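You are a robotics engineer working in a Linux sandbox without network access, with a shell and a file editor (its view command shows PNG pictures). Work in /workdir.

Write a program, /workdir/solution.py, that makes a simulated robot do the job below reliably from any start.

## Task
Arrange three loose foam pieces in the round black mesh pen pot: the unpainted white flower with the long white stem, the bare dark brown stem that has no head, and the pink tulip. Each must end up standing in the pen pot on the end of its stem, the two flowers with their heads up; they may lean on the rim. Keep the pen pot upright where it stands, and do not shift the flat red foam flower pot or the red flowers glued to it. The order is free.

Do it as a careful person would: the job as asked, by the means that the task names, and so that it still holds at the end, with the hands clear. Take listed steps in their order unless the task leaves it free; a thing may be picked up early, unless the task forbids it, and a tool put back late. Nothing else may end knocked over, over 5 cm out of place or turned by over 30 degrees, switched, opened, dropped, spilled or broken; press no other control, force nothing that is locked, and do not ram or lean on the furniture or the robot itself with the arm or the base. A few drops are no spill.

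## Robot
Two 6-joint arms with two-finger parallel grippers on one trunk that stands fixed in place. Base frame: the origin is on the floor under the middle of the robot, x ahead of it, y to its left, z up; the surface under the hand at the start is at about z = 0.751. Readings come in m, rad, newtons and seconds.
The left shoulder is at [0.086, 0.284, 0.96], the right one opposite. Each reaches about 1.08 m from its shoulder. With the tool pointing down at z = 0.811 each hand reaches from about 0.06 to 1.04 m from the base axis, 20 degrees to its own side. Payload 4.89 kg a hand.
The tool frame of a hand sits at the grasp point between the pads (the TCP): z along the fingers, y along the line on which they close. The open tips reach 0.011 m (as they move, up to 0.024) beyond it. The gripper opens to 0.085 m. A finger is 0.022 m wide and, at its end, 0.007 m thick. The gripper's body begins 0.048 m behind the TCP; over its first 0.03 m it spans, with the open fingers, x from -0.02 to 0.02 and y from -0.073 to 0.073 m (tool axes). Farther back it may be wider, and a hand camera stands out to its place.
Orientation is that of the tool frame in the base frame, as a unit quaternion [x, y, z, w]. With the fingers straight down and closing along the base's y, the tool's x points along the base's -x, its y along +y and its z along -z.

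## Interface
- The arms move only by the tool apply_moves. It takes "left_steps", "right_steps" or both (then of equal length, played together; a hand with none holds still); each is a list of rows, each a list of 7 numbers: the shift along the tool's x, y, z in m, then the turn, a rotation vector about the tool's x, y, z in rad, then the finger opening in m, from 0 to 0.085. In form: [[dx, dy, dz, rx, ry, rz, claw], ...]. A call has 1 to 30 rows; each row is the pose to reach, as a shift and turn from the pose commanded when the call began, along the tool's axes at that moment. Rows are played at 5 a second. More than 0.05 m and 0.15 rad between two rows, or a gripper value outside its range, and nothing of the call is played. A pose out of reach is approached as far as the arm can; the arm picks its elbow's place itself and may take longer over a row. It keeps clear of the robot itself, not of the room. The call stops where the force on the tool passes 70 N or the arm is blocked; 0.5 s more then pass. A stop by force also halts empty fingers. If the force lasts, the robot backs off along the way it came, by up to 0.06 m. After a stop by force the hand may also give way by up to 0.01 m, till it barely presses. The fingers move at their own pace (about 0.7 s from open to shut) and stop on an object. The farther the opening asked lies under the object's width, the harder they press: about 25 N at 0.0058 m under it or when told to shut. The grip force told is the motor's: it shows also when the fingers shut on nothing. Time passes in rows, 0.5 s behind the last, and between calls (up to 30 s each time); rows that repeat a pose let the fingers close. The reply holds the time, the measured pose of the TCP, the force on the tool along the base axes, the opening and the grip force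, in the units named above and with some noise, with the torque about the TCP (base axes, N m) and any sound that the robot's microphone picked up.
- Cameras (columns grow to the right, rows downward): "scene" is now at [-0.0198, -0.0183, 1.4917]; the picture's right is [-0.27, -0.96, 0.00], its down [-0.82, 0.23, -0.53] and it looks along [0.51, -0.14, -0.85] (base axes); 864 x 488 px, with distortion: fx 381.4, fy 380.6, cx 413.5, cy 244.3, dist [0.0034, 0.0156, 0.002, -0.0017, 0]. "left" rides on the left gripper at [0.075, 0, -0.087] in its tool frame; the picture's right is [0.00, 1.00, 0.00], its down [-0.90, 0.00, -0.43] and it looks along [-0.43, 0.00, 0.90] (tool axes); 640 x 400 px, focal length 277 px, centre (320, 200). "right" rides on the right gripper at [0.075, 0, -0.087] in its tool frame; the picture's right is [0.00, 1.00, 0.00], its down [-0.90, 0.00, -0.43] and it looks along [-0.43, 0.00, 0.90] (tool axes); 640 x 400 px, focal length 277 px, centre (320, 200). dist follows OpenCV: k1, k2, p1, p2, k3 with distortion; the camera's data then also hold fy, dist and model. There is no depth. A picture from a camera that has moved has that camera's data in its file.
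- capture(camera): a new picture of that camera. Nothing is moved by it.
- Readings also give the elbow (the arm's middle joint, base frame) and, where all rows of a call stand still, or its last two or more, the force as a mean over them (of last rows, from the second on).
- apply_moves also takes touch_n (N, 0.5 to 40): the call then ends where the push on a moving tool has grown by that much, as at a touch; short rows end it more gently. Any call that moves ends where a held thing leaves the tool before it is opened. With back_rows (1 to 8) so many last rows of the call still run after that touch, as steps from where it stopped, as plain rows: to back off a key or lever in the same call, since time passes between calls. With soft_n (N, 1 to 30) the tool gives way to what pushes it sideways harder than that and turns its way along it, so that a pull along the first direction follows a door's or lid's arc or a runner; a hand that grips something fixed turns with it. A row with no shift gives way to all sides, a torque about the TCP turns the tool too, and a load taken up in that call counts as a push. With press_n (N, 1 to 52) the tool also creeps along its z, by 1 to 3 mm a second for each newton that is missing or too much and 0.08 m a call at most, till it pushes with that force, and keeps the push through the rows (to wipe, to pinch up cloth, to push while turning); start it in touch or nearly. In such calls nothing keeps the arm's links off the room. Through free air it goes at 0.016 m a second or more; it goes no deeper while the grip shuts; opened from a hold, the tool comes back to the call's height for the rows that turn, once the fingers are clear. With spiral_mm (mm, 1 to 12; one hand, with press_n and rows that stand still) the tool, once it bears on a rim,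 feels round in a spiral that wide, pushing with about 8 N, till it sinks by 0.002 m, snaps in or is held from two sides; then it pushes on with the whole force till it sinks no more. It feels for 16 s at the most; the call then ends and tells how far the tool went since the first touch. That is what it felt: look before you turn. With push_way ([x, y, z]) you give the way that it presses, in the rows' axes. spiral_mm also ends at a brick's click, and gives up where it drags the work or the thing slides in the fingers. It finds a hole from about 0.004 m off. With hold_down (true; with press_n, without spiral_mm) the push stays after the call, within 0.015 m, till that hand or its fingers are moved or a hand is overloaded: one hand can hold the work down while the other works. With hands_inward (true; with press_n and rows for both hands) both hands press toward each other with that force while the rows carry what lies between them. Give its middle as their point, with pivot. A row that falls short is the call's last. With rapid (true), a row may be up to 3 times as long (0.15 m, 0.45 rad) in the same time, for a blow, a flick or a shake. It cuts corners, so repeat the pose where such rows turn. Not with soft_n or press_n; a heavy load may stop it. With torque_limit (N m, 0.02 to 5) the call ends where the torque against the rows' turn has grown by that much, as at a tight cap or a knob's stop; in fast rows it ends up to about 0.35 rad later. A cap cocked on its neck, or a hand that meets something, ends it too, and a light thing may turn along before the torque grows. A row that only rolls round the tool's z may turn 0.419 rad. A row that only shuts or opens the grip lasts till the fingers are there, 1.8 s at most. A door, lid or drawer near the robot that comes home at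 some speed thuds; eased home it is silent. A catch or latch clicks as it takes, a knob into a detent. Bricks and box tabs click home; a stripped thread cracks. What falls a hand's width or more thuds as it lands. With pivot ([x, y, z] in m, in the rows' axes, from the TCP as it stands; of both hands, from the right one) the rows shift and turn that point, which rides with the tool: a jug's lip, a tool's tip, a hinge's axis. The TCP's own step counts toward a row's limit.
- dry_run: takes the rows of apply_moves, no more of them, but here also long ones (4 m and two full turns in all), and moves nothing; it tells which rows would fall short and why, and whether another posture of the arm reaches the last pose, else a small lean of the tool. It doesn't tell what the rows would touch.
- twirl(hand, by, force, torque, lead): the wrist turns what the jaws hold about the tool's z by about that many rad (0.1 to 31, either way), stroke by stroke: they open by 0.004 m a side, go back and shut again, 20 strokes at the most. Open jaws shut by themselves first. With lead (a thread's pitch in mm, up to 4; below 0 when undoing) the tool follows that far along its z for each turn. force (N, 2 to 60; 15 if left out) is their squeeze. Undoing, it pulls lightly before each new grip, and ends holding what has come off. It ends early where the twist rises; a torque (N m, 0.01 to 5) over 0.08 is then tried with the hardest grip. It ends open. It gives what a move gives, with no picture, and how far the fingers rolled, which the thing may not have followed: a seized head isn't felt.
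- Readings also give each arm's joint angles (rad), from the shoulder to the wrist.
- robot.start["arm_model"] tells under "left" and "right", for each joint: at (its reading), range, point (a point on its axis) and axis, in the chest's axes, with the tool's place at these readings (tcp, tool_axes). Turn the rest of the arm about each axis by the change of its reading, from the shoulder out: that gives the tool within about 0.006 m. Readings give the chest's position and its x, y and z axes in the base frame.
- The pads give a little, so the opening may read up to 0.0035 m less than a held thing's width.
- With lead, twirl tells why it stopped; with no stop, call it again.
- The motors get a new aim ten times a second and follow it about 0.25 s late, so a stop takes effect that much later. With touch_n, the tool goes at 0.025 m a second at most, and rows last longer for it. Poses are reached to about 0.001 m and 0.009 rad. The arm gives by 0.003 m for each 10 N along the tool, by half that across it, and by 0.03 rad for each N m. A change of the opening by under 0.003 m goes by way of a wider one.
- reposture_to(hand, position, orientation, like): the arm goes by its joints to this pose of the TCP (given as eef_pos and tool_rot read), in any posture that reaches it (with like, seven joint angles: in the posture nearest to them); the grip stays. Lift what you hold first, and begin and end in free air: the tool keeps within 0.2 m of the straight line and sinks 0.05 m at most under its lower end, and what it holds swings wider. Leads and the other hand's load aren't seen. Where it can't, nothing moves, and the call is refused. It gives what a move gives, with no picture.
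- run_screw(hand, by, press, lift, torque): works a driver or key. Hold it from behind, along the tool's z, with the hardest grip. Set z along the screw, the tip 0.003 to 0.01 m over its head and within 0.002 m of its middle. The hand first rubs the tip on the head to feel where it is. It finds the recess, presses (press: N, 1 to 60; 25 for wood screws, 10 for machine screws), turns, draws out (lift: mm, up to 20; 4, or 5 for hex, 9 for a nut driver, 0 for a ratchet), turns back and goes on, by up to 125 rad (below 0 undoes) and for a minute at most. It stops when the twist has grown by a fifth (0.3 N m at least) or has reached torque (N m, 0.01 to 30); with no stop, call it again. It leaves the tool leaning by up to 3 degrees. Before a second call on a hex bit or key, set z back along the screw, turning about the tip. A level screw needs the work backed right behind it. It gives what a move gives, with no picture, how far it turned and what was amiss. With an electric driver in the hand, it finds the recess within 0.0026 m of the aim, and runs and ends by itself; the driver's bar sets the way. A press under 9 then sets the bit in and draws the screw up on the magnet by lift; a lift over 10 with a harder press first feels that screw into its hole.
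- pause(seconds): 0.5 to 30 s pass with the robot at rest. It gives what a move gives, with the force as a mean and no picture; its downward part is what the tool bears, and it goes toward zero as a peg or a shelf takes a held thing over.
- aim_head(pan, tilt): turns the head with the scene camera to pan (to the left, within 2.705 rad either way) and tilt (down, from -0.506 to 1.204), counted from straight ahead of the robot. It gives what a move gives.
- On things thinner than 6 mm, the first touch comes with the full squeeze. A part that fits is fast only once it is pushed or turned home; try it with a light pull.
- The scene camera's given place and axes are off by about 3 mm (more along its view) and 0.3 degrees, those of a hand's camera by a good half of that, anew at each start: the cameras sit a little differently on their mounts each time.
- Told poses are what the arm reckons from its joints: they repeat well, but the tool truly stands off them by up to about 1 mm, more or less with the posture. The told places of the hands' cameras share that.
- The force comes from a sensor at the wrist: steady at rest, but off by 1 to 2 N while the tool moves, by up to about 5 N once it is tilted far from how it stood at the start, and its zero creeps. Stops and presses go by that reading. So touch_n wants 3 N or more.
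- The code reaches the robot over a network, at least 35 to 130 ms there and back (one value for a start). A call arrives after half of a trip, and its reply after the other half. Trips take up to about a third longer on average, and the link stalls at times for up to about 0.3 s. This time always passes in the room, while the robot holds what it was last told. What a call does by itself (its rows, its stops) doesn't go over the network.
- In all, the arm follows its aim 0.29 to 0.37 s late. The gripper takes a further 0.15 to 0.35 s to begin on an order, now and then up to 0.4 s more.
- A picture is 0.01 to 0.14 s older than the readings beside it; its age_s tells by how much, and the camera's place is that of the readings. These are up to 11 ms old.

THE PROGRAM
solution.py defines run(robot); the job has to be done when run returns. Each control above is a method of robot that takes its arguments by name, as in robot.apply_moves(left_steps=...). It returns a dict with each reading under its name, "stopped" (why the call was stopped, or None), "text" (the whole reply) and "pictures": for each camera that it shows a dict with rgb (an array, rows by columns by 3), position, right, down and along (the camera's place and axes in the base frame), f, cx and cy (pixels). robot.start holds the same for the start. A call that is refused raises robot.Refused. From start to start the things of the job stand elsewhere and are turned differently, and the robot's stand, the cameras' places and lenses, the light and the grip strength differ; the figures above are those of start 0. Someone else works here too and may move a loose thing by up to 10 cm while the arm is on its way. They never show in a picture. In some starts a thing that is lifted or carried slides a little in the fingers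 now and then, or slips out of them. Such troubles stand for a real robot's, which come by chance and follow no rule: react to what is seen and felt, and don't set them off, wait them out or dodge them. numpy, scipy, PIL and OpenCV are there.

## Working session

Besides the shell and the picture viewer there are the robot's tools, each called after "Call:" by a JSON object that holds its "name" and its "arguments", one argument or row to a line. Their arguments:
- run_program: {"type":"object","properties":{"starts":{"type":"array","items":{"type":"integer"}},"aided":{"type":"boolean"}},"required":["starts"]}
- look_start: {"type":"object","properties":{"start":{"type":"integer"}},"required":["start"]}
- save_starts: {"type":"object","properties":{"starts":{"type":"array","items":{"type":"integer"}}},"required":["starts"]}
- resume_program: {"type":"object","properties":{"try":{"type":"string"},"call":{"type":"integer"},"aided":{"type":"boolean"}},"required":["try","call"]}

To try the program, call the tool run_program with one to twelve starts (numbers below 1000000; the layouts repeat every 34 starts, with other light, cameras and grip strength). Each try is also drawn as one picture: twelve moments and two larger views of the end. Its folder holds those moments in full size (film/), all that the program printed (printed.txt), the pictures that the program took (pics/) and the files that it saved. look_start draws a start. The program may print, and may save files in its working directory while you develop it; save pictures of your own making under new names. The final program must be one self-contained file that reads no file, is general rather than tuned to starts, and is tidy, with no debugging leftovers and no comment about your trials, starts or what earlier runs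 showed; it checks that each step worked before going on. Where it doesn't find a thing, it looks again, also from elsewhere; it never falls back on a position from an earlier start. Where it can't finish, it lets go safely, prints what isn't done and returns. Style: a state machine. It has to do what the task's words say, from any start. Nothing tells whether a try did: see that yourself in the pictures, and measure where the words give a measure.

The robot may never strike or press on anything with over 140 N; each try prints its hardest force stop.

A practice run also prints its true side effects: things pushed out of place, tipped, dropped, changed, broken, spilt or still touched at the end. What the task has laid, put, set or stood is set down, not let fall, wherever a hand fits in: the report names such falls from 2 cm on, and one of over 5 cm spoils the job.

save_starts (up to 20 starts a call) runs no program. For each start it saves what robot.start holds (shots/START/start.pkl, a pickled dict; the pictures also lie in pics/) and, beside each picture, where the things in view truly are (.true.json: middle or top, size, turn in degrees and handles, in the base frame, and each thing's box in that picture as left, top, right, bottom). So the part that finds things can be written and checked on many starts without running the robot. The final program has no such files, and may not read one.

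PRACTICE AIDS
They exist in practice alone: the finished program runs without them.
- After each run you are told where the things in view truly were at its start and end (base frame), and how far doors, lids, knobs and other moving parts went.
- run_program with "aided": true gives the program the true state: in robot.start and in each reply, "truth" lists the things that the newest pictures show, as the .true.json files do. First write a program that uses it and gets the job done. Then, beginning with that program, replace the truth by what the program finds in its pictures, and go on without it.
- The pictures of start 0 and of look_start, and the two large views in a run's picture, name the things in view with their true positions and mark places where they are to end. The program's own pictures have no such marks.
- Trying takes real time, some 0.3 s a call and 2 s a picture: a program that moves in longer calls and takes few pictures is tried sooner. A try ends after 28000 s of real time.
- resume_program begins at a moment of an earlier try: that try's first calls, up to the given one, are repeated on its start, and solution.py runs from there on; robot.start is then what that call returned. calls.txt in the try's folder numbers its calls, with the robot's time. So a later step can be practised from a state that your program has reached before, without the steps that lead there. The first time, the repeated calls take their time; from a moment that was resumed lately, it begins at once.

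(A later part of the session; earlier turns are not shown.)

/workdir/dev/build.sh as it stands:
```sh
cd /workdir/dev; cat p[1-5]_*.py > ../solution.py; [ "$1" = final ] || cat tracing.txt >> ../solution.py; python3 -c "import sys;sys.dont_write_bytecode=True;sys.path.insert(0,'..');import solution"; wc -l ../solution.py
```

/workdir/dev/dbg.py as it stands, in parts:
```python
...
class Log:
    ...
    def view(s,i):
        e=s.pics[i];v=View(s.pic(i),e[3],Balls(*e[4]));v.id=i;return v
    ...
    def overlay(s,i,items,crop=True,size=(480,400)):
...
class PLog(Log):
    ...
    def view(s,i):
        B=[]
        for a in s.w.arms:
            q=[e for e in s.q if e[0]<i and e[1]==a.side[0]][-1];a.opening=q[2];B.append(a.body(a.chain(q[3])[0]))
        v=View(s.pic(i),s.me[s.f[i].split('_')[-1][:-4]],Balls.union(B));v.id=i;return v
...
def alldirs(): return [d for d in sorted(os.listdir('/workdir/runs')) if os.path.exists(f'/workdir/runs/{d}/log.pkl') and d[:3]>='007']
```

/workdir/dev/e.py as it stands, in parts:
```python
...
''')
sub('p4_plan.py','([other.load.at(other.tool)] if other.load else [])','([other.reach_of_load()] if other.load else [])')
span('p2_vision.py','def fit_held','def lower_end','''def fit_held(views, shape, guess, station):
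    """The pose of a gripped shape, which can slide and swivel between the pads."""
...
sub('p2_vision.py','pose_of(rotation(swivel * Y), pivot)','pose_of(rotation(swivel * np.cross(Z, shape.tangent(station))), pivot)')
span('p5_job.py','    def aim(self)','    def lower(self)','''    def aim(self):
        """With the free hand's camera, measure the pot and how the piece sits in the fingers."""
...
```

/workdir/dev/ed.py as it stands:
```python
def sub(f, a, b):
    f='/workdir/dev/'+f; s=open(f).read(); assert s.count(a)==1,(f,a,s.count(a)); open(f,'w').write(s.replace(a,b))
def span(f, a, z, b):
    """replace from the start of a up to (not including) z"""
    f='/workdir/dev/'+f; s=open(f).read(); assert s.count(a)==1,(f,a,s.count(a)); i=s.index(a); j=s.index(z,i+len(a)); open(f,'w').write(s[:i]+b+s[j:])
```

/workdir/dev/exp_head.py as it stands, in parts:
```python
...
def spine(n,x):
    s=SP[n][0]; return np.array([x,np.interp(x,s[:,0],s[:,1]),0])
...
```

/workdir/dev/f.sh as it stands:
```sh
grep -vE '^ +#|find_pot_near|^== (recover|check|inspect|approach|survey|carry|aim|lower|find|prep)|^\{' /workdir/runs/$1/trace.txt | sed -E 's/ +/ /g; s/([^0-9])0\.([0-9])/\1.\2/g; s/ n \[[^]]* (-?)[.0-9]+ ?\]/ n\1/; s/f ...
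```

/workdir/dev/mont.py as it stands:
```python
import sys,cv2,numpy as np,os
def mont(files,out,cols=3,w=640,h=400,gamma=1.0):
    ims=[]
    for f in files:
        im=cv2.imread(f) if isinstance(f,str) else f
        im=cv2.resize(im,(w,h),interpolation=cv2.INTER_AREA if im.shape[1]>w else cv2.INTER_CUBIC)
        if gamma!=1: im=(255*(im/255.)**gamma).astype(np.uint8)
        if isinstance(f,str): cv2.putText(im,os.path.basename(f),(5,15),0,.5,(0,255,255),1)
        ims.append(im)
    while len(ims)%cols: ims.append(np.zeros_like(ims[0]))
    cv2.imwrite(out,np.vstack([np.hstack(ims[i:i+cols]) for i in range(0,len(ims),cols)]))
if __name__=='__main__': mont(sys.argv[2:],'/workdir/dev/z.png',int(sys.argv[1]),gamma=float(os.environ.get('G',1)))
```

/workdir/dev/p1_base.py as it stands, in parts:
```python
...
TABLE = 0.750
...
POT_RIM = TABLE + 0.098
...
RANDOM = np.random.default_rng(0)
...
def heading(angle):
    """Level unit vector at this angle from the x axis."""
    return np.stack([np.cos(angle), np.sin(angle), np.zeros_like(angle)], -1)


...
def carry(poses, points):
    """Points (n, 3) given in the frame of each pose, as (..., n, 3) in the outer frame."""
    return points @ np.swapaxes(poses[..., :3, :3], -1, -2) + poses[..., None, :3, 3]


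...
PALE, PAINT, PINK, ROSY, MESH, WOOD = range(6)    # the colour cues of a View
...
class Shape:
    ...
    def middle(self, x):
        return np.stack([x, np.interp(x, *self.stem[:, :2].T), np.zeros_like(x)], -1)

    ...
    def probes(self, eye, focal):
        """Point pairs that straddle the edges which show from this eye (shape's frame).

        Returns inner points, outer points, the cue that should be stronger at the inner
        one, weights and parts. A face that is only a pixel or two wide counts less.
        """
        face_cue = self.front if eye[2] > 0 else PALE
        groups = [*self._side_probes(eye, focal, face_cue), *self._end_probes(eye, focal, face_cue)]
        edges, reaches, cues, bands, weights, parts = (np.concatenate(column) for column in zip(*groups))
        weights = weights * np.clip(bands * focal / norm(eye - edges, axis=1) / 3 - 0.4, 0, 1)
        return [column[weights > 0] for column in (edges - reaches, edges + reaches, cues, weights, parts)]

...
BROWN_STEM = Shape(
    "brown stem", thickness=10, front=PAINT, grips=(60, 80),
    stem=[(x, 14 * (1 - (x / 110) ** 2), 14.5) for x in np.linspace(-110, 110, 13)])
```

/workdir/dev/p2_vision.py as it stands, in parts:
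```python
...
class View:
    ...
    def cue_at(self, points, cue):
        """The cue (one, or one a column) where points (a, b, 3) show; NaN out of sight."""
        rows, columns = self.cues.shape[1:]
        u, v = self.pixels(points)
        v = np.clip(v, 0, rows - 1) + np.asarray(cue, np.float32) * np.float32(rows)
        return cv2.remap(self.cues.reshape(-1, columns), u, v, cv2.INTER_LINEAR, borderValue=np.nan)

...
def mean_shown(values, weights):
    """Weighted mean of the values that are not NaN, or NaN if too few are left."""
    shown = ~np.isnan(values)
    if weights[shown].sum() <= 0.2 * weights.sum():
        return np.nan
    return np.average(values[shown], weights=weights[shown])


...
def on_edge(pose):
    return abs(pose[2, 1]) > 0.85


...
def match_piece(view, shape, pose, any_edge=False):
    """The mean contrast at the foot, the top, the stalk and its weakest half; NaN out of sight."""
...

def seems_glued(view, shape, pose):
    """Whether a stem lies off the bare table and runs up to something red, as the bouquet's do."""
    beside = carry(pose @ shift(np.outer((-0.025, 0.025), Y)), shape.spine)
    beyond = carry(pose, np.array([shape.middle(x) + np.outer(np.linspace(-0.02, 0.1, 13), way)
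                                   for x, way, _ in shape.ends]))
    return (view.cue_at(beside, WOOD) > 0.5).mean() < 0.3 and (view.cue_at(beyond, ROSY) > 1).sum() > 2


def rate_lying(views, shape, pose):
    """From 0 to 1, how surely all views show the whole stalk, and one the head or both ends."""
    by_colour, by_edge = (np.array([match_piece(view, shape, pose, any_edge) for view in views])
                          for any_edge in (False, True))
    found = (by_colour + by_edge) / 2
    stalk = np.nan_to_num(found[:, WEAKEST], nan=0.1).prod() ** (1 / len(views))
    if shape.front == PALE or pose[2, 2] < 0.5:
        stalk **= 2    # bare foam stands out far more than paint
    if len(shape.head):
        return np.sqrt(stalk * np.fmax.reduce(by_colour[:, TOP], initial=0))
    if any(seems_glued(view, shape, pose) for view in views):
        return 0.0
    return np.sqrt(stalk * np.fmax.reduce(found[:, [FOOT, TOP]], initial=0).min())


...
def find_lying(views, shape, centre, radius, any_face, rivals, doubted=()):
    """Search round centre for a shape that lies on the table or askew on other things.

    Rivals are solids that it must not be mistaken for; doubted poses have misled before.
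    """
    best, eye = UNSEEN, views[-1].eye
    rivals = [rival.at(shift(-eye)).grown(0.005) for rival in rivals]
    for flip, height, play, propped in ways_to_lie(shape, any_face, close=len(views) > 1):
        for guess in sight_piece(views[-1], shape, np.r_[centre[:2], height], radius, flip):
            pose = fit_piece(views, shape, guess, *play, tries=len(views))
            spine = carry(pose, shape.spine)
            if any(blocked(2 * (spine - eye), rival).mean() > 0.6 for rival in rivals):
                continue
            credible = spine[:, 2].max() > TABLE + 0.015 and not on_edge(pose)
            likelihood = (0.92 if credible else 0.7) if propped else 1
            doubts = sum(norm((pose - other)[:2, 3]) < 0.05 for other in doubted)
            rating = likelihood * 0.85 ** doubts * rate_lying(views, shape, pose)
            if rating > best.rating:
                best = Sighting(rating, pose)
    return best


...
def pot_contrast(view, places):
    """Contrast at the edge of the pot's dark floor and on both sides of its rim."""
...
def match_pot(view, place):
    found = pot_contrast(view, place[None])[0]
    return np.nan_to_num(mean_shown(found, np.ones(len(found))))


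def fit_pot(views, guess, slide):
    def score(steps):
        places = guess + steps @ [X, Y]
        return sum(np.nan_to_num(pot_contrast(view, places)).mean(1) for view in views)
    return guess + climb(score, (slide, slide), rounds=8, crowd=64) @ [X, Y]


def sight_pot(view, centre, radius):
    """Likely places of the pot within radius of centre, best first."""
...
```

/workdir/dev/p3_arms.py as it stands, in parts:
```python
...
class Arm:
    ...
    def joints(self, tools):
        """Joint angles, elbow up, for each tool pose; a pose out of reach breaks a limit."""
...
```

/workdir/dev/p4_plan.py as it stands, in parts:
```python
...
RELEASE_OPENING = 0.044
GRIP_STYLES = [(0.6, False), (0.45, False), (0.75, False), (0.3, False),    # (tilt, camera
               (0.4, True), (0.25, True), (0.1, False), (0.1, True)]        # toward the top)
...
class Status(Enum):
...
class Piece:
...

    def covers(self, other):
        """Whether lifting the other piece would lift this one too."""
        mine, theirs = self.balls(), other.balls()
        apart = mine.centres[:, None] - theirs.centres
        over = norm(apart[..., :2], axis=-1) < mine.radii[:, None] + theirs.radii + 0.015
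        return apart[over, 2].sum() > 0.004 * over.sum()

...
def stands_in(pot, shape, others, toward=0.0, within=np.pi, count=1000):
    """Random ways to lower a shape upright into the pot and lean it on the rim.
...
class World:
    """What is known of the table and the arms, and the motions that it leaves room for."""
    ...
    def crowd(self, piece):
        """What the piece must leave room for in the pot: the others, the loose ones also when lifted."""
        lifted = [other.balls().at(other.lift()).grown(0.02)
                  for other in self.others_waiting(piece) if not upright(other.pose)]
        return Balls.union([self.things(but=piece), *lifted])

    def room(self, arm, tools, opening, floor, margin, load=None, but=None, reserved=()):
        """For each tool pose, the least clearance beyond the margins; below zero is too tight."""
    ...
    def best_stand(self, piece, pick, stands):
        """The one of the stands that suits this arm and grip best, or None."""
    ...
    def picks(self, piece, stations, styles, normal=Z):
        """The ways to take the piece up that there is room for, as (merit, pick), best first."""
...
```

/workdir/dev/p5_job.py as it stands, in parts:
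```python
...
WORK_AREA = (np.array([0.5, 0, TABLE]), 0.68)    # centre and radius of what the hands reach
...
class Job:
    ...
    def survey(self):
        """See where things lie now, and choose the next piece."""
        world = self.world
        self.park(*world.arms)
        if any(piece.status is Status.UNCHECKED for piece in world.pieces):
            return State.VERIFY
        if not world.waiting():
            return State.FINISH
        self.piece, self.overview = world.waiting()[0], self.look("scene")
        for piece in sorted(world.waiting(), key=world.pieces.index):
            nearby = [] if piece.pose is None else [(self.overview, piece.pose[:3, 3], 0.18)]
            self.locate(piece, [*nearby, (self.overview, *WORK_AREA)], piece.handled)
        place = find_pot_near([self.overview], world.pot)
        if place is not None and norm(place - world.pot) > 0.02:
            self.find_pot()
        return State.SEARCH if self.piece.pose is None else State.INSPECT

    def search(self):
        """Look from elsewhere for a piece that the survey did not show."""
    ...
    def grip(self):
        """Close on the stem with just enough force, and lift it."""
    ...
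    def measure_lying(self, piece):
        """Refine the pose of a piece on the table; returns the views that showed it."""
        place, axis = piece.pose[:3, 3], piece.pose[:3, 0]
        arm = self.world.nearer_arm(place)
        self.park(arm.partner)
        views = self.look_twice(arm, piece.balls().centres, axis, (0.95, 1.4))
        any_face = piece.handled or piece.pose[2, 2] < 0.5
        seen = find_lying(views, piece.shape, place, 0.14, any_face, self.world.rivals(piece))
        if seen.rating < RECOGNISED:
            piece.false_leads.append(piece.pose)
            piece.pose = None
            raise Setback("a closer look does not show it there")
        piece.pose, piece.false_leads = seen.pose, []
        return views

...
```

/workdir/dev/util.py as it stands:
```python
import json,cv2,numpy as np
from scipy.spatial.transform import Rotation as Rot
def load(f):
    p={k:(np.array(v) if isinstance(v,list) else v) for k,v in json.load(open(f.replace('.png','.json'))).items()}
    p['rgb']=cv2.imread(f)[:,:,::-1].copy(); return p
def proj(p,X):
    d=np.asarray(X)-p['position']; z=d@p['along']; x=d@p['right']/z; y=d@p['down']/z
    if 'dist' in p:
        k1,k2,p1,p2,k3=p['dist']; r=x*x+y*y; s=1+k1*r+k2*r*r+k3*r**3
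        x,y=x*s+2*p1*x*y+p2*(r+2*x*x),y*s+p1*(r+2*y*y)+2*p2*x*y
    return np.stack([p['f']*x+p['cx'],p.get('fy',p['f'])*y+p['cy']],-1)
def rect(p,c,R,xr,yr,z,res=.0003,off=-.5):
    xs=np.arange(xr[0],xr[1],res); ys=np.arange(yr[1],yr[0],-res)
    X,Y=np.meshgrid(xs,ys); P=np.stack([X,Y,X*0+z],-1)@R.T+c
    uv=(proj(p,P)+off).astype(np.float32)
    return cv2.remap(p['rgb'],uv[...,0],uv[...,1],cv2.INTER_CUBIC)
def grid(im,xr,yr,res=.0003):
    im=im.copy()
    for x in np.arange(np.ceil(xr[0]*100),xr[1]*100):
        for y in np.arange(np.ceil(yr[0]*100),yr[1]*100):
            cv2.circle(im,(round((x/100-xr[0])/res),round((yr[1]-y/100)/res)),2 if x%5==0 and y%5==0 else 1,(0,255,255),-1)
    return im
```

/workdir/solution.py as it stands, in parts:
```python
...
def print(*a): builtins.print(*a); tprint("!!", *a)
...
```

Call:
{"name": "run_program", "arguments": {
  "starts": [34,16]
}}

```text
start 34: the program ran to its end; ended at 401 s after 151 calls; force stops 0; side effects: none; picture: runs/017_start34/film.png
truly, at the start (base frame, m): unpainted foam flower middle [0.502, -0.309, 0.755], turned -6.0 degrees; foam stem middle [0.439, 0.358, 0.755], turned 1.0 degrees; foam tulip middle [0.698, 0.004, 0.799], turned 89.0 degrees; foam offcut middle [0.679, 0.351, 0.819], turned 96.0 degrees; foam offcut middle [0.704, 0.328, 0.81], turned 144.0 degrees; foam offcut middle [0.722, 0.228, 0.823], turned 94.0 degrees; foam offcut middle [0.778, 0.357, 0.828], turned 121.0 degrees; foam offcut middle [0.731, 0.222, 0.806], turned 67.0 degrees; foam offcut middle [0.678, 0.233, 0.789], turned 2.0 degrees; foam offcut middle [0.78, 0.338, 0.806], turned 101.0 degrees; foam scrap middle [0.74, 0.407, 0.793], turned 102.0 degrees; foam offcut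 middle [0.692, 0.417, 0.786], turned 65.0 degrees; foam bar middle [0.731, 0.428, 0.795], turned 29.0 degrees; foam offcut middle [0.792, 0.348, 0.79], turned 55.0 degrees; foam leaf middle [0.806, 0.26, 0.786], turned 177.0 degrees; unpainted foam leaf middle [0.86, 0.248, 0.8], turned 15.0 degrees
truly, at the end (base frame, m): unpainted foam flower middle [0.304, 0.05, 0.893], turned 56.0 degrees; pen pot top [0.359, 0.1, 0.754], turned 79.0 degrees; foam stem middle [0.378, 0.131, 0.848], turned 43.0 degrees; foam tulip middle [0.427, 0.154, 0.891], turned 35.0 degrees
truly, parts that move: wooden box lid turns from 0 (shut) to 100 (open) degrees: -0 at the start, -0 to -0 on the way, -0 at the end
AIM (pink tulip): it has swivelled in the fingers
LOWER (white flower): the pen pot has moved
All three pieces stand in the pen pot.

start 16: the program ran to its end; ended at 528 s after 180 calls; force stops 0; side effects: none; picture: runs/017_start16/film.png
truly, at the start (base frame, m): unpainted foam flower middle [0.375, -0.004, 0.756], turned -88.0 degrees; pen pot top [0.448, 0.129, 0.754], turned -86.0 degrees; foam stem middle [0.363, 0.484, 0.755], turned -108.0 degrees; foam tulip middle [0.648, 0.004, 0.799], turned 89.0 degrees; foam flower middle [0.759, -0.046, 0.791], turned 90.0 degrees; foam flower middle [0.756, 0.033, 0.791], turned 90.0 degrees; foam flower middle [0.761, -0.124, 0.791], turned 90.0 degrees; foam offcut middle [0.642, 0.417, 0.786], turned 65.0 degrees; foam offcut middle [0.629, 0.351, 0.819], turned 96.0 degrees; foam bar middle [0.681, 0.428, 0.795], turned 29.0 degrees; foam sheet offcut middle [0.624, 0.581, 0.766], turned 102.0 degrees; foam flower middle [0.785, 0.084, 0.791], turned 90.0 degrees; foam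 scrap middle [0.69, 0.407, 0.793], turned 102.0 degrees; foam flower middle [0.804, -0.163, 0.791], turned 90.0 degrees; foam offcut middle [0.654, 0.328, 0.81], turned 144.0 degrees; foam offcut middle [0.728, 0.357, 0.828], turned 121.0 degrees
truly, at the end (base frame, m): unpainted foam flower middle [0.374, 0.121, 0.892], turned 17.0 degrees; pen pot top [0.448, 0.129, 0.754], turned -86.0 degrees; foam stem middle [0.483, 0.143, 0.849], turned -177.0 degrees; foam tulip middle [0.539, 0.127, 0.893], turned -3.0 degrees
truly, parts that move: wooden box lid turns from 0 (shut) to 100 (open) degrees: -0 at the start, -0 to -0 on the way, -0 at the end
APPROACH (brown stem): it has been moved
AIM (pink tulip): there is no way into the pot from here
CARRY (pink tulip): there is no way into the pot with this grip
All three pieces stand in the pen pot.
```

```bash
cd /workdir/dev && export OMP_NUM_THREADS=1 OPENBLAS_NUM_THREADS=1 && cat > sw.py <<'E'
import sys,re,glob
for d in [d for a in sys.argv[1:] for d in sorted(glob.glob(f'/workdir/runs/{a}*'))]:
    try:L=open(d+'/trace.txt').read()
    except: continue
    out=[]
    parts=L.split('== grip')
    for a,b in zip(parts,parts[1:]):
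        p0=re.findall(r'plan (\w)\w+ tilt (\S+) A(\d) st (\S+)',a);b=b.split('== survey')[0]
        F=re.findall(r' o (\S+) (\S+) F',b.split('== ')[0]);m=re.search(r'fit_held \[.*?\] (\w).*?foot moved \[(.*?)\]',b);p1=re.findall(r'tilt (\S+)',b)
        if m and p0: out.append(f"{m[1]}{p0[-1][0]} {float(p0[-1][3])*1000:.0f} {p0[-1][1][1:]}>{p1[0][1:]} {sum(float(x)**2 for x in m[2].split())**.5:.0f}mm {F[-1][1]}N")
        else: out.append('-')
    print(d.split('/')[-1].replace('_start',' '),' | '.join(out))
E
python3 sw.py 012 016 017; grep -B8 'pen pot has moved' ../runs/017_start34/trace.txt | grep -v '#' | cut -c1-150; bash f.sh 017_start16 | sed -n '20,36p'
```

```text
012 10 bl -60 .60>.62 2mm 17.4N | pr -18 .60>.60 4mm 18.1N | wr 30 .60>.60 6mm 14.6N
012 13 bl 60 .60>.78 29mm 16.6N | pr -18 .60>.58 8mm 15.8N | wr 30 .60>.60 11mm 17.2N
012 14 bl -60 .45>.46 5mm 15.5N | - | pr -18 .60>.56 11mm 15.4N | wr 30 .60>.60 8mm 18.7N
012 18 bl -60 .60>.61 3mm 12.9N | pr -18 .60>.58 5mm 9.9N | wr 30 .60>.61 5mm 11.2N
012 20 bl 60 .40>.40 7mm 11.0N | pr 10 .60>.59 2mm 14.4N | wr 30 .60>.59 5mm 11.8N
012 22 bl -60 .45>.45 4mm 12.0N | pr -18 .60>.58 3mm 14.6N | wr 30 .60>.61 7mm 12.6N
012 23 bl -60 .45>.45 6mm 17.6N | pl -18 .45>.23 36mm 15.3N | pl -18 .25>.16 16mm 15.8N | wr -5 .40>.42 6mm 15.6N
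012 25 bl -60 .60>.62 3mm 10.8N | pr -18 .45>.43 3mm 8.1N | wr 30 .60>.62 4mm 8.6N
012 26 bl -60 .60>.67 23mm 11.5N | pr -18 .45>.41 8mm 12.2N | wr 30 .10>.09 8mm 11.6N
012 34 bl 60 .25>.25 44mm 16.0N | pr -18 .60>.58 9mm 15.6N | wr 30 .60>.59 9mm 18.2N
012 5 bl -60 .60>.61 3mm 14.8N | pr -18 .60>.58 4mm 14.4N | wr 30 .60>.54 12mm 15.1N
012 7 bl 60 .40>.44 7mm 12.7N | pr -18 .60>.33 43mm 9.6N | wr 30 .75>.76 4mm 10.9N
016 16 bl -60 .60>.64 9mm 10.6N | wr 30 .60>.40 42mm 8.8N
016 34 - | pr -18 .60>.35 34mm 20.2N | wr 30 .60>.61 8mm 17.6N
017 16 bl -60 .60>.59 4mm 10.6N | pr -18 .30>.28 4mm 10.6N | pr -18 .45>.44 7mm 10.5N | wr 30 .60>.47 27mm 10.1N
017 34 bl 60 .60>.61 2mm 15.9N | pr -18 .60>.33 42mm 15.0N | wr 30 .60>.57 10mm 17.8N
    fit_held [108, 110, 111] white flower foot moved [ 9.5 -1.9 -0.9] gain 0.52>0.87 at [0.36  0.073 1.047] ax [-0.11 -0.03  0.99] n [ 0.53 -0.85  0.0
    plan right tilt 0.57 A0 st 0.03 score 23.2 way 205 lean at [0.311 0.052 0.905]
== lower t=297.2 cpu=93
    find_pot_near [113] [0.36  0.099 0.75 ] [0.361] 
    fit_held [113, 114] white flower foot moved [ 0.5  0.7 -1.3] gain 0.77>0.79 at [0.356 0.071 1.047] ax [-0.07 -0.05  1.  ] n [ 0.49 -0.87 -0.01] [[
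    find_pot_near [116] [0.252 0.028 0.75 ] [0.581] 
!! LOWER (white flower): the pen pot has moved
 fit_held [48, 49] brown stem foot moved [ 2.9 -.4 -.3] gain .87>.88 at [.455 .13 .881] ax [-.11 -.03 -.99] n- [[.73, nan, .92, .88], [.93, nan, .82, .66]] 2.1s
== release t=144.5 cpu=57
== verify t=149.5 cpu=57
 standing [54, 56] brown stem .79 at [.486 .137 .843] ax [-.62 -.13 -.78] n [[.43, nan, .72, .55], [.79, nan, .86, .8]] foot [-28. -7. 8.] 3.0s
 lying [60] pink tulip .67 at [.684 .01 .756] ax [-1. .01 0. ] n [[.11, .79, .65, .48]] 2.0s
 lying [60] white flower .65 at [ .376 -.004 .755] ax [ 1. .04 -0. ] n [[.95, .45, .98, .98]] 1.6s
 lying [62, 64] white flower .45 at [ .375 -.004 .755] ax [1. .03 0. ] n [[.64, .32, .88, .86], [.32, .34, .8, .68]] 3.9s
 lying [67, 69] pink tulip .61 at [ .647 -.002 .797] ax [-1. .04 .03] n [[.42, .87, .38, .28], [.73, .52, .7, .52]] 6.9s
 at [.647 0. .799] ax [-1. .04 .04] n [.48 .42 .33 .24]
 at [.647 .002 .795] ax [-1. .03 .05] n [ nan nan .54 .27]
 plan right tilt .30 A0 st -.018 score 16.3 way 19 lean at [.518 .125 .916]
== grip t=218.3 cpu=77
 fit_held [84, 86, 87] pink tulip foot moved [-.2 -3.5 -.2] gain .59>.68 at [.478 .109 1.057] ax [0. .03 1. ] n [[.95, nan, .61, .49], [.83, nan, .69, .66], [nan, nan, .76, .5
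 plan right tilt .28 A0 st -.018 score 18.0 way 18 lean at [.515 .12 .918]
!! AIM (pink tulip): there is no way into the pot from here
!! CARRY (pink tulip): there is no way into the pot with this grip
== lay_down t=254.0 cpu=82
```

```bash
cd /workdir/dev && export OMP_NUM_THREADS=1 OPENBLAS_NUM_THREADS=1 && cat > t32.py <<'E'
from dbg import *
R={1:[],2:[],0:[]}
for d in [d for d in alldirs() if d[:3] in('012','016','017')][int(sys.argv[1])::2]:
    L=Log(d);E=[e for e in L.ev if e[0]=='find_pot_near' and e[5] is not None];pot=np.median([e[5] for e in E],0)
    for e in E:
        V=[L.view(i) for i in e[1]];sc=lambda p:min(match_pot(v,p) for v in V)
        t=sc(fit_pot(V,pot,.004));g=pot+RANDOM.uniform(.06,.1)*heading(RANDOM.uniform(0,7));o=sc(fit_pot(V,g,.004))
        f=max([sc(fit_pot(V,p,.004)) for p in sight_pot(V[-1],pot,.13) if norm(p-pot)>.02],default=0)
        R[0 if V[0].lens.any() else len(V)].append((t,o,f))
        if f>t:print(d,e[1],round(t,2),round(f,2))
for k,v in R.items(): print(k,len(v),'true',np.percentile(np.array(v)[:,0],[0,5,50]),'displaced',np.percentile(np.array(v)[:,1],[50,95,100]),'false',np.percentile(np.array(v)[:,2],[50,95,100]))
E
(python3 t32.py 0 > a.txt & python3 t32.py 1 > b.txt; wait); cat a.txt b.txt; python3 - <<'E'
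from dbg import *
L=Log('017_start34');mont([L.overlay(i,[(None,np.array([.252,.028,.75])),(None,np.array([.359,.1,.75]))],crop=False,size=(640,400)) for i in (116,110)],'z.png',2,640,400)
E
```

```text
1 46 true [0.297 0.338 0.446] displaced [0.068 0.392 0.498] false [0.161 0.224 0.401]
2 58 true [0.248 0.3   0.381] displaced [0.037 0.307 0.483] false [0.052 0.137 0.148]
0 33 true [0.267 0.268 0.327] displaced [0.038 0.129 0.141] false [0.145 0.174 0.198]
017_start34 [116] 0.37 0.58
1 46 true [0.275 0.301 0.423] displaced [0.05  0.157 0.391] false [0.155 0.293 0.581]
2 65 true [0.216 0.279 0.405] displaced [0.03  0.119 0.37 ] false [0.014 0.134 0.212]
0 39 true [0.291 0.314 0.444] displaced [0.046 0.362 0.437] false [0.    0.19  0.204]
```

View /workdir/dev/z.png

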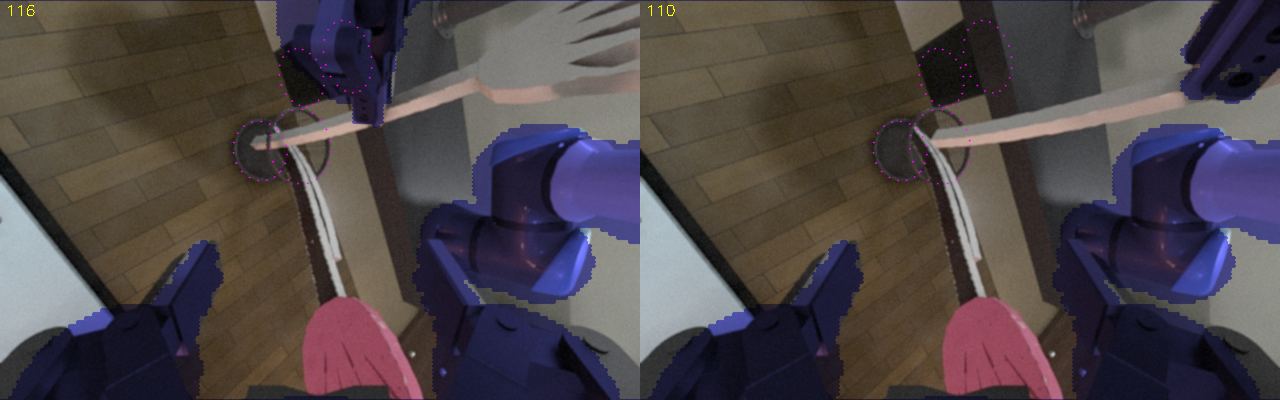

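```bash
cd /workdir/dev && export OMP_NUM_THREADS=1 OPENBLAS_NUM_THREADS=1 && python3 - <<'E'
from ed import *
sub('p2_vision.py','''    found = pot_contrast(view, place[None])[0]
    return np.nan_to_num(mean_shown(found, np.ones(len(found))))
''','''    """The mean contrast of the pot's edges; a place that is much hidden counts less."""
    found = pot_contrast(view, place[None])[0]
    return np.nansum(found) / max(np.isfinite(found).sum(), 0.7 * len(found))
''')
E
cat > t33.py <<'E'
from dbg import *
L=Log('017_start16')
class R: start=pickle.load(open(f'../shots/16/start.pkl','rb'))
w=World(R);w.pot=np.array([.448,.129,.75])
for e in L.ev:
    if e[2] and max(e[1])<70 and e[0]!='fit_held':[p for p in w.pieces if p.shape.name==e[2]][0].pose=e[5]
w.pieces[2].status=Status.STANDING;p=w.pieces[0]
for a in w.arms:a.tool=a.rest
pk=w.picks(p,p.shape.grips,GRIP_STYLES);st=stands_in(w.pot,p.shape,w.crowd(p),count=3000)
for m,k in pk[:14]:
    s=w.best_stand(p,k,st);print(k.arm.side,k.station,round(np.arccos(abs(k.grip[2,2])),2),int(k.grip[0,0]>0),f'{m*1000:.1f}',s and (round(s.score*1000,1),round(np.degrees(s.way)),w.room(k.arm,np.array(s[2:])@k.grip,RELEASE_OPENING,POT_RIM-.008,.004,but=p),k.arm.joints(np.array([s.hover,s.settled])@k.grip).round(2).tolist()))
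E
python3 t33.py | cut -c1-220;  grep -A14 'grip t=218' ../runs/017_start16/trace.txt | grep '# *[0-9]* r' | cut -c1-150 | tail -2;  bash f.sh 017_start16 | grep plan
```

```text
right -0.018 0.25 1 -8.0 None
right -0.018 0.3 0 -8.0 None
right -0.018 0.1 0 -9.1 None
right -0.018 0.1 1 -10.1 None
right 0.01 0.1 0 -10.9 None
right 0.01 0.1 1 -11.9 None
right 0.01 0.25 1 -14.1 (np.float64(6.8), 132, array([0.013, 0.002, 0.009, 0.014, 0.015]), [[0.49, 1.01, 0.48, 0.24, 0.9, 0.4], [0.59, 0.92, 0.87, 0.85, 0.95, 0.81]])
      #81 r 24 [0.4659, 0.0784, 1.0366] o 0.0172 10.2 F [-1.5, 0.5, 0.1] q [0.307, 0.323, 0.0, 2.087, 2.985, 0.45, -0.846]  
      #82 r 2 [0.4562, 0.0858, 1.0363] o 0.0172 10.5 F [-1.7, 0.2, -0.5] q [0.312, 0.374, 0.0, 2.094, 3.094, 0.375, -0.731]  
 plan left tilt .60 A0 st -.06 score 26.5 way 19 lean at [.485 .14 .848]
 plan left tilt .60 A0 st -.06 score 26.4 way 8 lean at [.487 .135 .848]
 plan left tilt .59 A0 st -.06 score 26.5 way 11 lean at [.485 .136 .848]
 plan right tilt .30 A0 st -.018 score 16.3 way 19 lean at [.518 .125 .916]
 plan right tilt .28 A0 st -.018 score 18.0 way 18 lean at [.515 .12 .918]
 plan right tilt .45 A0 st -.018 score 21.7 way 10 lean at [.516 .11 .918]
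 plan right tilt .44 A0 st -.018 score 21.6 way 18 lean at [.518 .111 .919]
 plan right tilt .60 A0 st .03 score 24.5 way 184 lean at [.383 .106 .901]
 plan right tilt .47 A0 st .03 score 24.6 way 169 lean at [.378 .118 .9 ]
```

```bash
cd /workdir/dev && export OMP_NUM_THREADS=1 OPENBLAS_NUM_THREADS=1 && python3 - <<'E'
from ed import *
span('p2_vision.py','def seems_glued(','def rate_lying(','''def on_wood(view, shape, pose):
    beside = carry(pose, shape.spine) + np.outer((-0.025, 0.025), np.cross(Z, pose[:3, 0]))[:, None]
    return (view.cue_at(beside, WOOD) > 0.5).mean() > 0.3


def seems_glued(view, shape, pose):
    """Whether a stem lies off the bare table and runs up to something red, as the bouquet's do."""
    beyond = carry(pose, np.array([shape.middle(x) + np.outer(np.linspace(-0.02, 0.1, 13), way)
                                   for x, way, _ in shape.ends]))
    return not on_wood(view, shape, pose) and (view.cue_at(beyond, ROSY) > 1).sum() > 2


''')
sub('p2_vision.py','''            credible = spine[:, 2].max() > TABLE + 0.015 and not on_edge(pose)
            likelihood = (0.92 if credible else 0.7) if propped else 1
''','''            if propped:
                likelihood = 0.92 if spine[:, 2].max() > TABLE + 0.015 and not on_edge(pose) else 0.7
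            else:
                likelihood = 1 if len(views) > 1 or on_wood(views[0], shape, pose) else 0.8
''')
E
cat t21.py; (python3 t21.py 0 > a.txt & python3 t21.py 1 > b.txt; wait); cat a.txt b.txt | cut -c1-150
```

```text
from dbg import *
for i in range(int(sys.argv[1]),34,4):
    class R: start=pickle.load(open(f'../shots/{i}/start.pkl','rb'))
    w=World(R);T=shot_truth(i);v=View(R.start['pictures']['scene'],body=Balls.union([a.body() for a in w.arms]));s=str(i)
    for p in w.pieces:
        t=time.time();r=find_lying([v],p.shape,*WORK_AREA,False,w.rivals(p));p.pose=r.pose if r.rating>GLIMPSED else None
        vis=np.isfinite(v.cue_at(carry(T[p.shape],p.shape.balls.centres)[None],0)).mean()
        s+=f" | {p.shape.name[:5]} vis {vis:.1f} r {r.rating:.2f} e {'-' if r.pose is None else round(norm(r.pose[:2,3]-T[p.shape][:2,3])*1000)}"
    print(s,flush=True)
0 | pink  vis 1.0 r 0.65 e 4 | white vis 1.0 r 0.70 e 1 | brown vis 1.0 r 0.66 e 1
4 | pink  vis 1.0 r 0.53 e 5 | white vis 1.0 r 0.79 e 4 | brown vis 1.0 r 0.61 e 5
8 | pink  vis 1.0 r 0.59 e 1 | white vis 1.0 r 0.72 e 4 | brown vis 1.0 r 0.58 e 14
12 | pink  vis 1.0 r 0.60 e 6 | white vis 1.0 r 0.89 e 3 | brown vis 1.0 r 0.58 e 8
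16 | pink  vis 1.0 r 0.64 e 2 | white vis 1.0 r 0.65 e 2 | brown vis 0.9 r 0.30 e 89
20 | pink  vis 1.0 r 0.56 e 3 | white vis 1.0 r 0.63 e 30 | brown vis 0.9 r 0.49 e 24
24 | pink  vis 1.0 r 0.56 e 13 | white vis 1.0 r 0.76 e 10 | brown vis 1.0 r 0.38 e 738
28 | pink  vis 1.0 r 0.52 e 11 | white vis 1.0 r 0.86 e 8 | brown vis 1.0 r 0.43 e 33
32 | pink  vis 1.0 r 0.52 e 3 | white vis 1.0 r 0.73 e 3 | brown vis 1.0 r 0.51 e 10
1 | pink  vis 1.0 r 0.53 e 5 | white vis 1.0 r 0.86 e 5 | brown vis 1.0 r 0.56 e 3
5 | pink  vis 1.0 r 0.59 e 8 | white vis 1.0 r 0.88 e 8 | brown vis 1.0 r 0.68 e 10
9 | pink  vis 1.0 r 0.58 e 2 | white vis 1.0 r 0.73 e 3 | brown vis 1.0 r 0.60 e 9
13 | pink  vis 1.0 r 0.59 e 6 | white vis 1.0 r 0.75 e 1 | brown vis 1.0 r 0.56 e 5
17 | pink  vis 1.0 r 0.52 e 10 | white vis 1.0 r 0.76 e 11 | brown vis 1.0 r 0.56 e 40
21 | pink  vis 1.0 r 0.65 e 3 | white vis 1.0 r 0.85 e 4 | brown vis 1.0 r 0.75 e 6
25 | pink  vis 1.0 r 0.59 e 3 | white vis 1.0 r 0.83 e 4 | brown vis 1.0 r 0.58 e 7
29 | pink  vis 1.0 r 0.57 e 6 | white vis 1.0 r 0.80 e 4 | brown vis 1.0 r 0.63 e 4
33 | pink  vis 1.0 r 0.58 e 6 | white vis 1.0 r 0.84 e 5 | brown vis 1.0 r 0.64 e 6
```

```bash
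cd /workdir/dev && export OMP_NUM_THREADS=1 OPENBLAS_NUM_THREADS=1 && cat > resume.sh <<'E'
cd /workdir/dev; bash build.sh; python3 - <<'P' >> ../solution.py
import pickle,json,numpy as np
m=pickle.load(open('/workdir/shots/0/start.pkl','rb'))['arm_model']
print(f'''
_run = run
def run(robot):
    robot.start.setdefault("arm_model", {json.loads(json.dumps(m,default=lambda a:a.tolist()))!r})
    robot.start["pictures"] = {{s: robot.capture(camera=s)["pictures"][s] for s in ("left", "right")}}
    _run(robot)
''')
P
E
bash resume.sh; sed -n 36,40p ../runs/016_start34/calls.txt | cut -c1-100
```

```text
1684 ../solution.py
36 103.9 s apply_moves
37 106.6 s apply_moves
38 109.0 s apply_moves
39 109.0 s capture
40 119.4 s apply_moves
```

Call:
{"name": "resume_program", "arguments": {
  "try": "016_start34",
  "call": 38
}}

```text
start 34: the program ran to its end; ended at 730 s after 182 calls; force stops 0; side effects: none; picture: runs/018_start34/film.png
truly, at the start (base frame, m): unpainted foam flower middle [0.502, -0.309, 0.755], turned -6.0 degrees; foam stem middle [0.439, 0.358, 0.755], turned 1.0 degrees; foam tulip middle [0.698, 0.004, 0.799], turned 89.0 degrees; foam offcut middle [0.679, 0.351, 0.819], turned 96.0 degrees; foam offcut middle [0.704, 0.328, 0.81], turned 144.0 degrees; foam offcut middle [0.722, 0.228, 0.823], turned 94.0 degrees; foam offcut middle [0.778, 0.357, 0.828], turned 121.0 degrees; foam offcut middle [0.731, 0.222, 0.806], turned 67.0 degrees; foam offcut middle [0.678, 0.233, 0.789], turned 2.0 degrees; foam offcut middle [0.78, 0.338, 0.806], turned 101.0 degrees; foam scrap middle [0.74, 0.407, 0.793], turned 102.0 degrees; foam offcut middle [0.692, 0.417, 0.786], turned 65.0 degrees; foam bar middle [0.731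, 0.428, 0.795], turned 29.0 degrees; foam offcut middle [0.792, 0.348, 0.79], turned 55.0 degrees; foam leaf middle [0.806, 0.26, 0.786], turned 177.0 degrees; unpainted foam leaf middle [0.86, 0.248, 0.8], turned 15.0 degrees
truly, at the end (base frame, m): unpainted foam flower middle [0.282, 0.09, 0.889], turned 8.0 degrees; pen pot top [0.356, 0.1, 0.754], turned 78.0 degrees; foam stem middle [0.455, 0.291, 0.767], turned 3.0 degrees; foam tulip middle [0.442, 0.097, 0.891], turned 3.0 degrees
truly, parts that move: wooden box lid turns from 0 (shut) to 100 (open) degrees: -0 at the start, -0 to -0 on the way, -0 at the end
INSPECT (brown stem): a closer look does not show it there
APPROACH (brown stem): it has been moved
INSPECT (brown stem): a closer look does not show it there
INSPECT (brown stem): a closer look does not show it there
APPROACH (brown stem): it has been moved
INSPECT (brown stem): a closer look does not show it there
APPROACH (brown stem): it has been moved
INSPECT (brown stem): a closer look does not show it there
APPROACH (brown stem): it has been moved
INSPECT (brown stem): a closer look does not show it there
Not done. Not seen standing in the pen pot: brown stem.
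```

```bash
cd /workdir/dev && export OMP_NUM_THREADS=1 OPENBLAS_NUM_THREADS=1 && grep -vE '^ +#|find_pot_near|^==|pink|white' ../runs/018_start34/trace.txt | sed -E 's/ +/ /g; s/([^0-9])0\.([0-9])/\1.\2/g' | cut -c1-170 | head -18; python3 - <<'E'
from dbg import *
L=Log('018_start34');E=[e for e in L.ev if e[0]=='check_unmoved'][:2];e=[e for e in L.ev if e[2]=='brown stem'][0]
mont([L.overlay(e[1][0],[(BROWN_STEM,e[5])],crop=k>0,size=(480,330)) for k,e in enumerate([e]+E)],'z.png',3,480,330)
E
```

```text
{'scene': array([0., 0., 0.]), 'left': array([.001, .001, .001]), 'right': array([-0. , 0. , .001])}
 find_lying [8] brown stem .38 at [.258 .159 .755] ax [-.07 -1. 0. ] n [0. 0. 1.] [[.35, .41, .34, .23]] 5.1s
 find_lying [10, 12] brown stem .18 at [.26 .246 .767] ax [-.04 1. -.02] n [.28 .03 .96] [[.21, .03, .02, .0], [.15, .4, .26, .19]] 4.6s
!! INSPECT (brown stem): a closer look does not show it there
 find_lying [14] brown stem .36 at [ .264 -.095 .755] ax [ .01 -1. 0. ] n [0. 0. 1.] [[.23, .4, .3, .24]] 5.0s
 find_lying [15] brown stem .96 at [.451 .287 .771] ax [ 1. .05 -0. ] n [-.05 1. 0. ] [[.95, 1.0, .98, .98]] 19.5s
 find_lying [17, 19] brown stem .71 at [.455 .291 .771] ax [ 1. .06 -.02] n [-.06 1. 0. ] [[.71, .5, .8, .58], [.89, .97, .95, .93]] 9.6s
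 at [.455 .291 .771] ax [ 1. .06 -.02] n [-.06 1. 0. ] [.89 .97 .95 .93]
!! APPROACH (brown stem): it has been moved
 find_lying [25] brown stem .43 at [.535 .218 .799] ax [ .01 -1. .02] n [.03 .02 1. ] [[.54, .36, .43, .29]] 1.7s
 find_lying [25] brown stem .33 at [.257 .162 .755] ax [-.09 -1. -0. ] n [-0. -0. 1.] [[.35, .46, .33, .2]] 5.1s
 find_lying [31, 33] brown stem .28 at [.589 .284 .762] ax [ .04 1. -.06] n [.13 .06 .99] [[.26, nan, .19, .06], [.48, .11, .4, .33]] 4.6s
!! INSPECT (brown stem): a closer look does not show it there
 find_lying [35] brown stem .38 at [ .283 -.232 .755] ax [-0. 1. -0.] n [-0. 0. 1.] [[.16, .32, .36, .27]] 5.2s
 find_lying [37, 39] brown stem .24 at [ .219 -.279 .813] ax [ .05 -1. .06] n [-.47 .03 .88] [[.64, .59, .32, .0], [.29, .37, .31, .18]] 4.2s
!! INSPECT (brown stem): a closer look does not show it there
 find_lying [41] brown stem .35 at [.261 .163 .755] ax [-.04 -1. 0. ] n [0. 0. 1.] [[.37, .38, .31, .24]] 4.9s
 find_lying [42] brown stem .95 at [.451 .288 .771] ax [1. .05 0. ] n [-.05 1. -0. ] [[.94, 1.0, .98, .98]] 19.2s
```

View /workdir/dev/z.png

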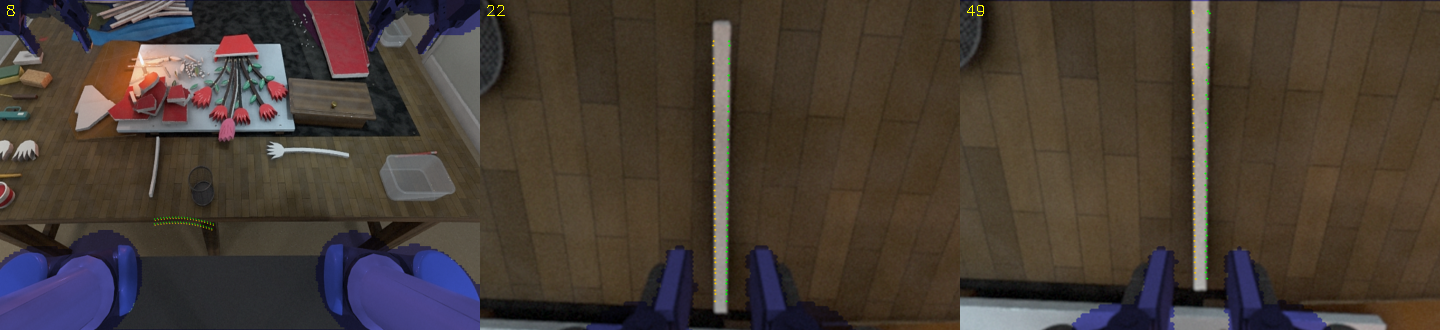

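```bash
cd /workdir/dev && export OMP_NUM_THREADS=1 OPENBLAS_NUM_THREADS=1 && cat > t34.py <<'E'
from dbg import *
L=Log('018_start34')
for e in [e for e in L.ev if e[0]=='check_unmoved'][:3]:
    v=L.view(e[1][0]);print(carry(inv(e[5]),v.eye[None]),match_piece(v,BROWN_STEM,e[5],True))
E
python3 t34.py; python3 - <<'E'
from ed import *
sub('p1_base.py','''        face_cue = self.front if eye[2] > 0 else PALE
''','''        face_cue = self.front if eye[2] > 0 else PALE
        eye = np.r_[eye[:2], np.copysign(max(abs(eye[2]), 0.6 * self.thickness), eye[2])]
''')
sub('p4_plan.py','''    def covers(self''','''    def may_be_upset(self):
        return self.handled or (self.pose is not None and self.pose[2, 2] < 0.5)

    def covers(self''')
sub('p5_job.py','''        any_face = piece.handled or piece.pose[2, 2] < 0.5
        seen = find_lying(views, piece.shape, place, 0.14, any_face,''','''        seen = find_lying(views, piece.shape, place, 0.14, piece.may_be_upset(),''')
sub('p5_job.py','*WORK_AREA)], piece.handled)','*WORK_AREA)], piece.may_be_upset())')
E
python3 t34.py; bash resume.sh
```

```text
[[-0.086 -0.231  0.001]] [0.96  0.969 0.2   0.148]
[[-0.064 -0.231 -0.014]] [  nan 0.98  0.971 0.965]
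[[-0.063 -0.123  0.   ]] [  nan 0.981 0.439 0.32 ]
[[-0.086 -0.231  0.001]] [0.96  0.969 0.965 0.963]
[[-0.064 -0.231 -0.014]] [  nan 0.98  0.971 0.965]
[[-0.063 -0.123  0.   ]] [  nan 0.981 0.967 0.966]
1687 ../solution.py
```

Call:
{"name": "resume_program", "arguments": {
  "try": "016_start34",
  "call": 38
}}

```text
start 34: the program ran to its end; ended at 712 s after 209 calls; force stops 0; side effects: none; picture: runs/019_start34/film.png
truly, at the start (base frame, m): unpainted foam flower middle [0.502, -0.309, 0.755], turned -6.0 degrees; foam stem middle [0.439, 0.358, 0.755], turned 1.0 degrees; foam tulip middle [0.698, 0.004, 0.799], turned 89.0 degrees; foam offcut middle [0.679, 0.351, 0.819], turned 96.0 degrees; foam offcut middle [0.704, 0.328, 0.81], turned 144.0 degrees; foam offcut middle [0.722, 0.228, 0.823], turned 94.0 degrees; foam offcut middle [0.778, 0.357, 0.828], turned 121.0 degrees; foam offcut middle [0.731, 0.222, 0.806], turned 67.0 degrees; foam offcut middle [0.678, 0.233, 0.789], turned 2.0 degrees; foam offcut middle [0.78, 0.338, 0.806], turned 101.0 degrees; foam scrap middle [0.74, 0.407, 0.793], turned 102.0 degrees; foam offcut middle [0.692, 0.417, 0.786], turned 65.0 degrees; foam bar middle [0.731, 0.428, 0.795], turned 29.0 degrees; foam offcut middle [0.792, 0.348, 0.79], turned 55.0 degrees; foam leaf middle [0.806, 0.26, 0.786], turned 177.0 degrees; unpainted foam leaf middle [0.86, 0.248, 0.8], turned 15.0 degrees
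truly, at the end (base frame, m): unpainted foam flower middle [0.348, 0.154, 0.906], turned -14.0 degrees; pen pot top [0.359, 0.1, 0.754], turned 79.0 degrees; foam stem middle [0.388, 0.075, 0.849], turned -24.0 degrees; foam tulip middle [0.317, 0.175, 0.891], turned 124.0 degrees
truly, parts that move: wooden box lid turns from 0 (shut) to 100 (open) degrees: -0 at the start, -0 to -0 on the way, -0 at the end
INSPECT (brown stem): a closer look does not show it there
INSPECT (brown stem): a closer look does not show it there
CARRY (brown stem): it slipped out of the fingers
LOWER (brown stem): it has slid in the fingers
All three pieces stand in the pen pot.
```

```bash
cd /workdir/dev && bash build.sh; cp ../solution.py sol_020.py
```

```text
1687 ../solution.py
```

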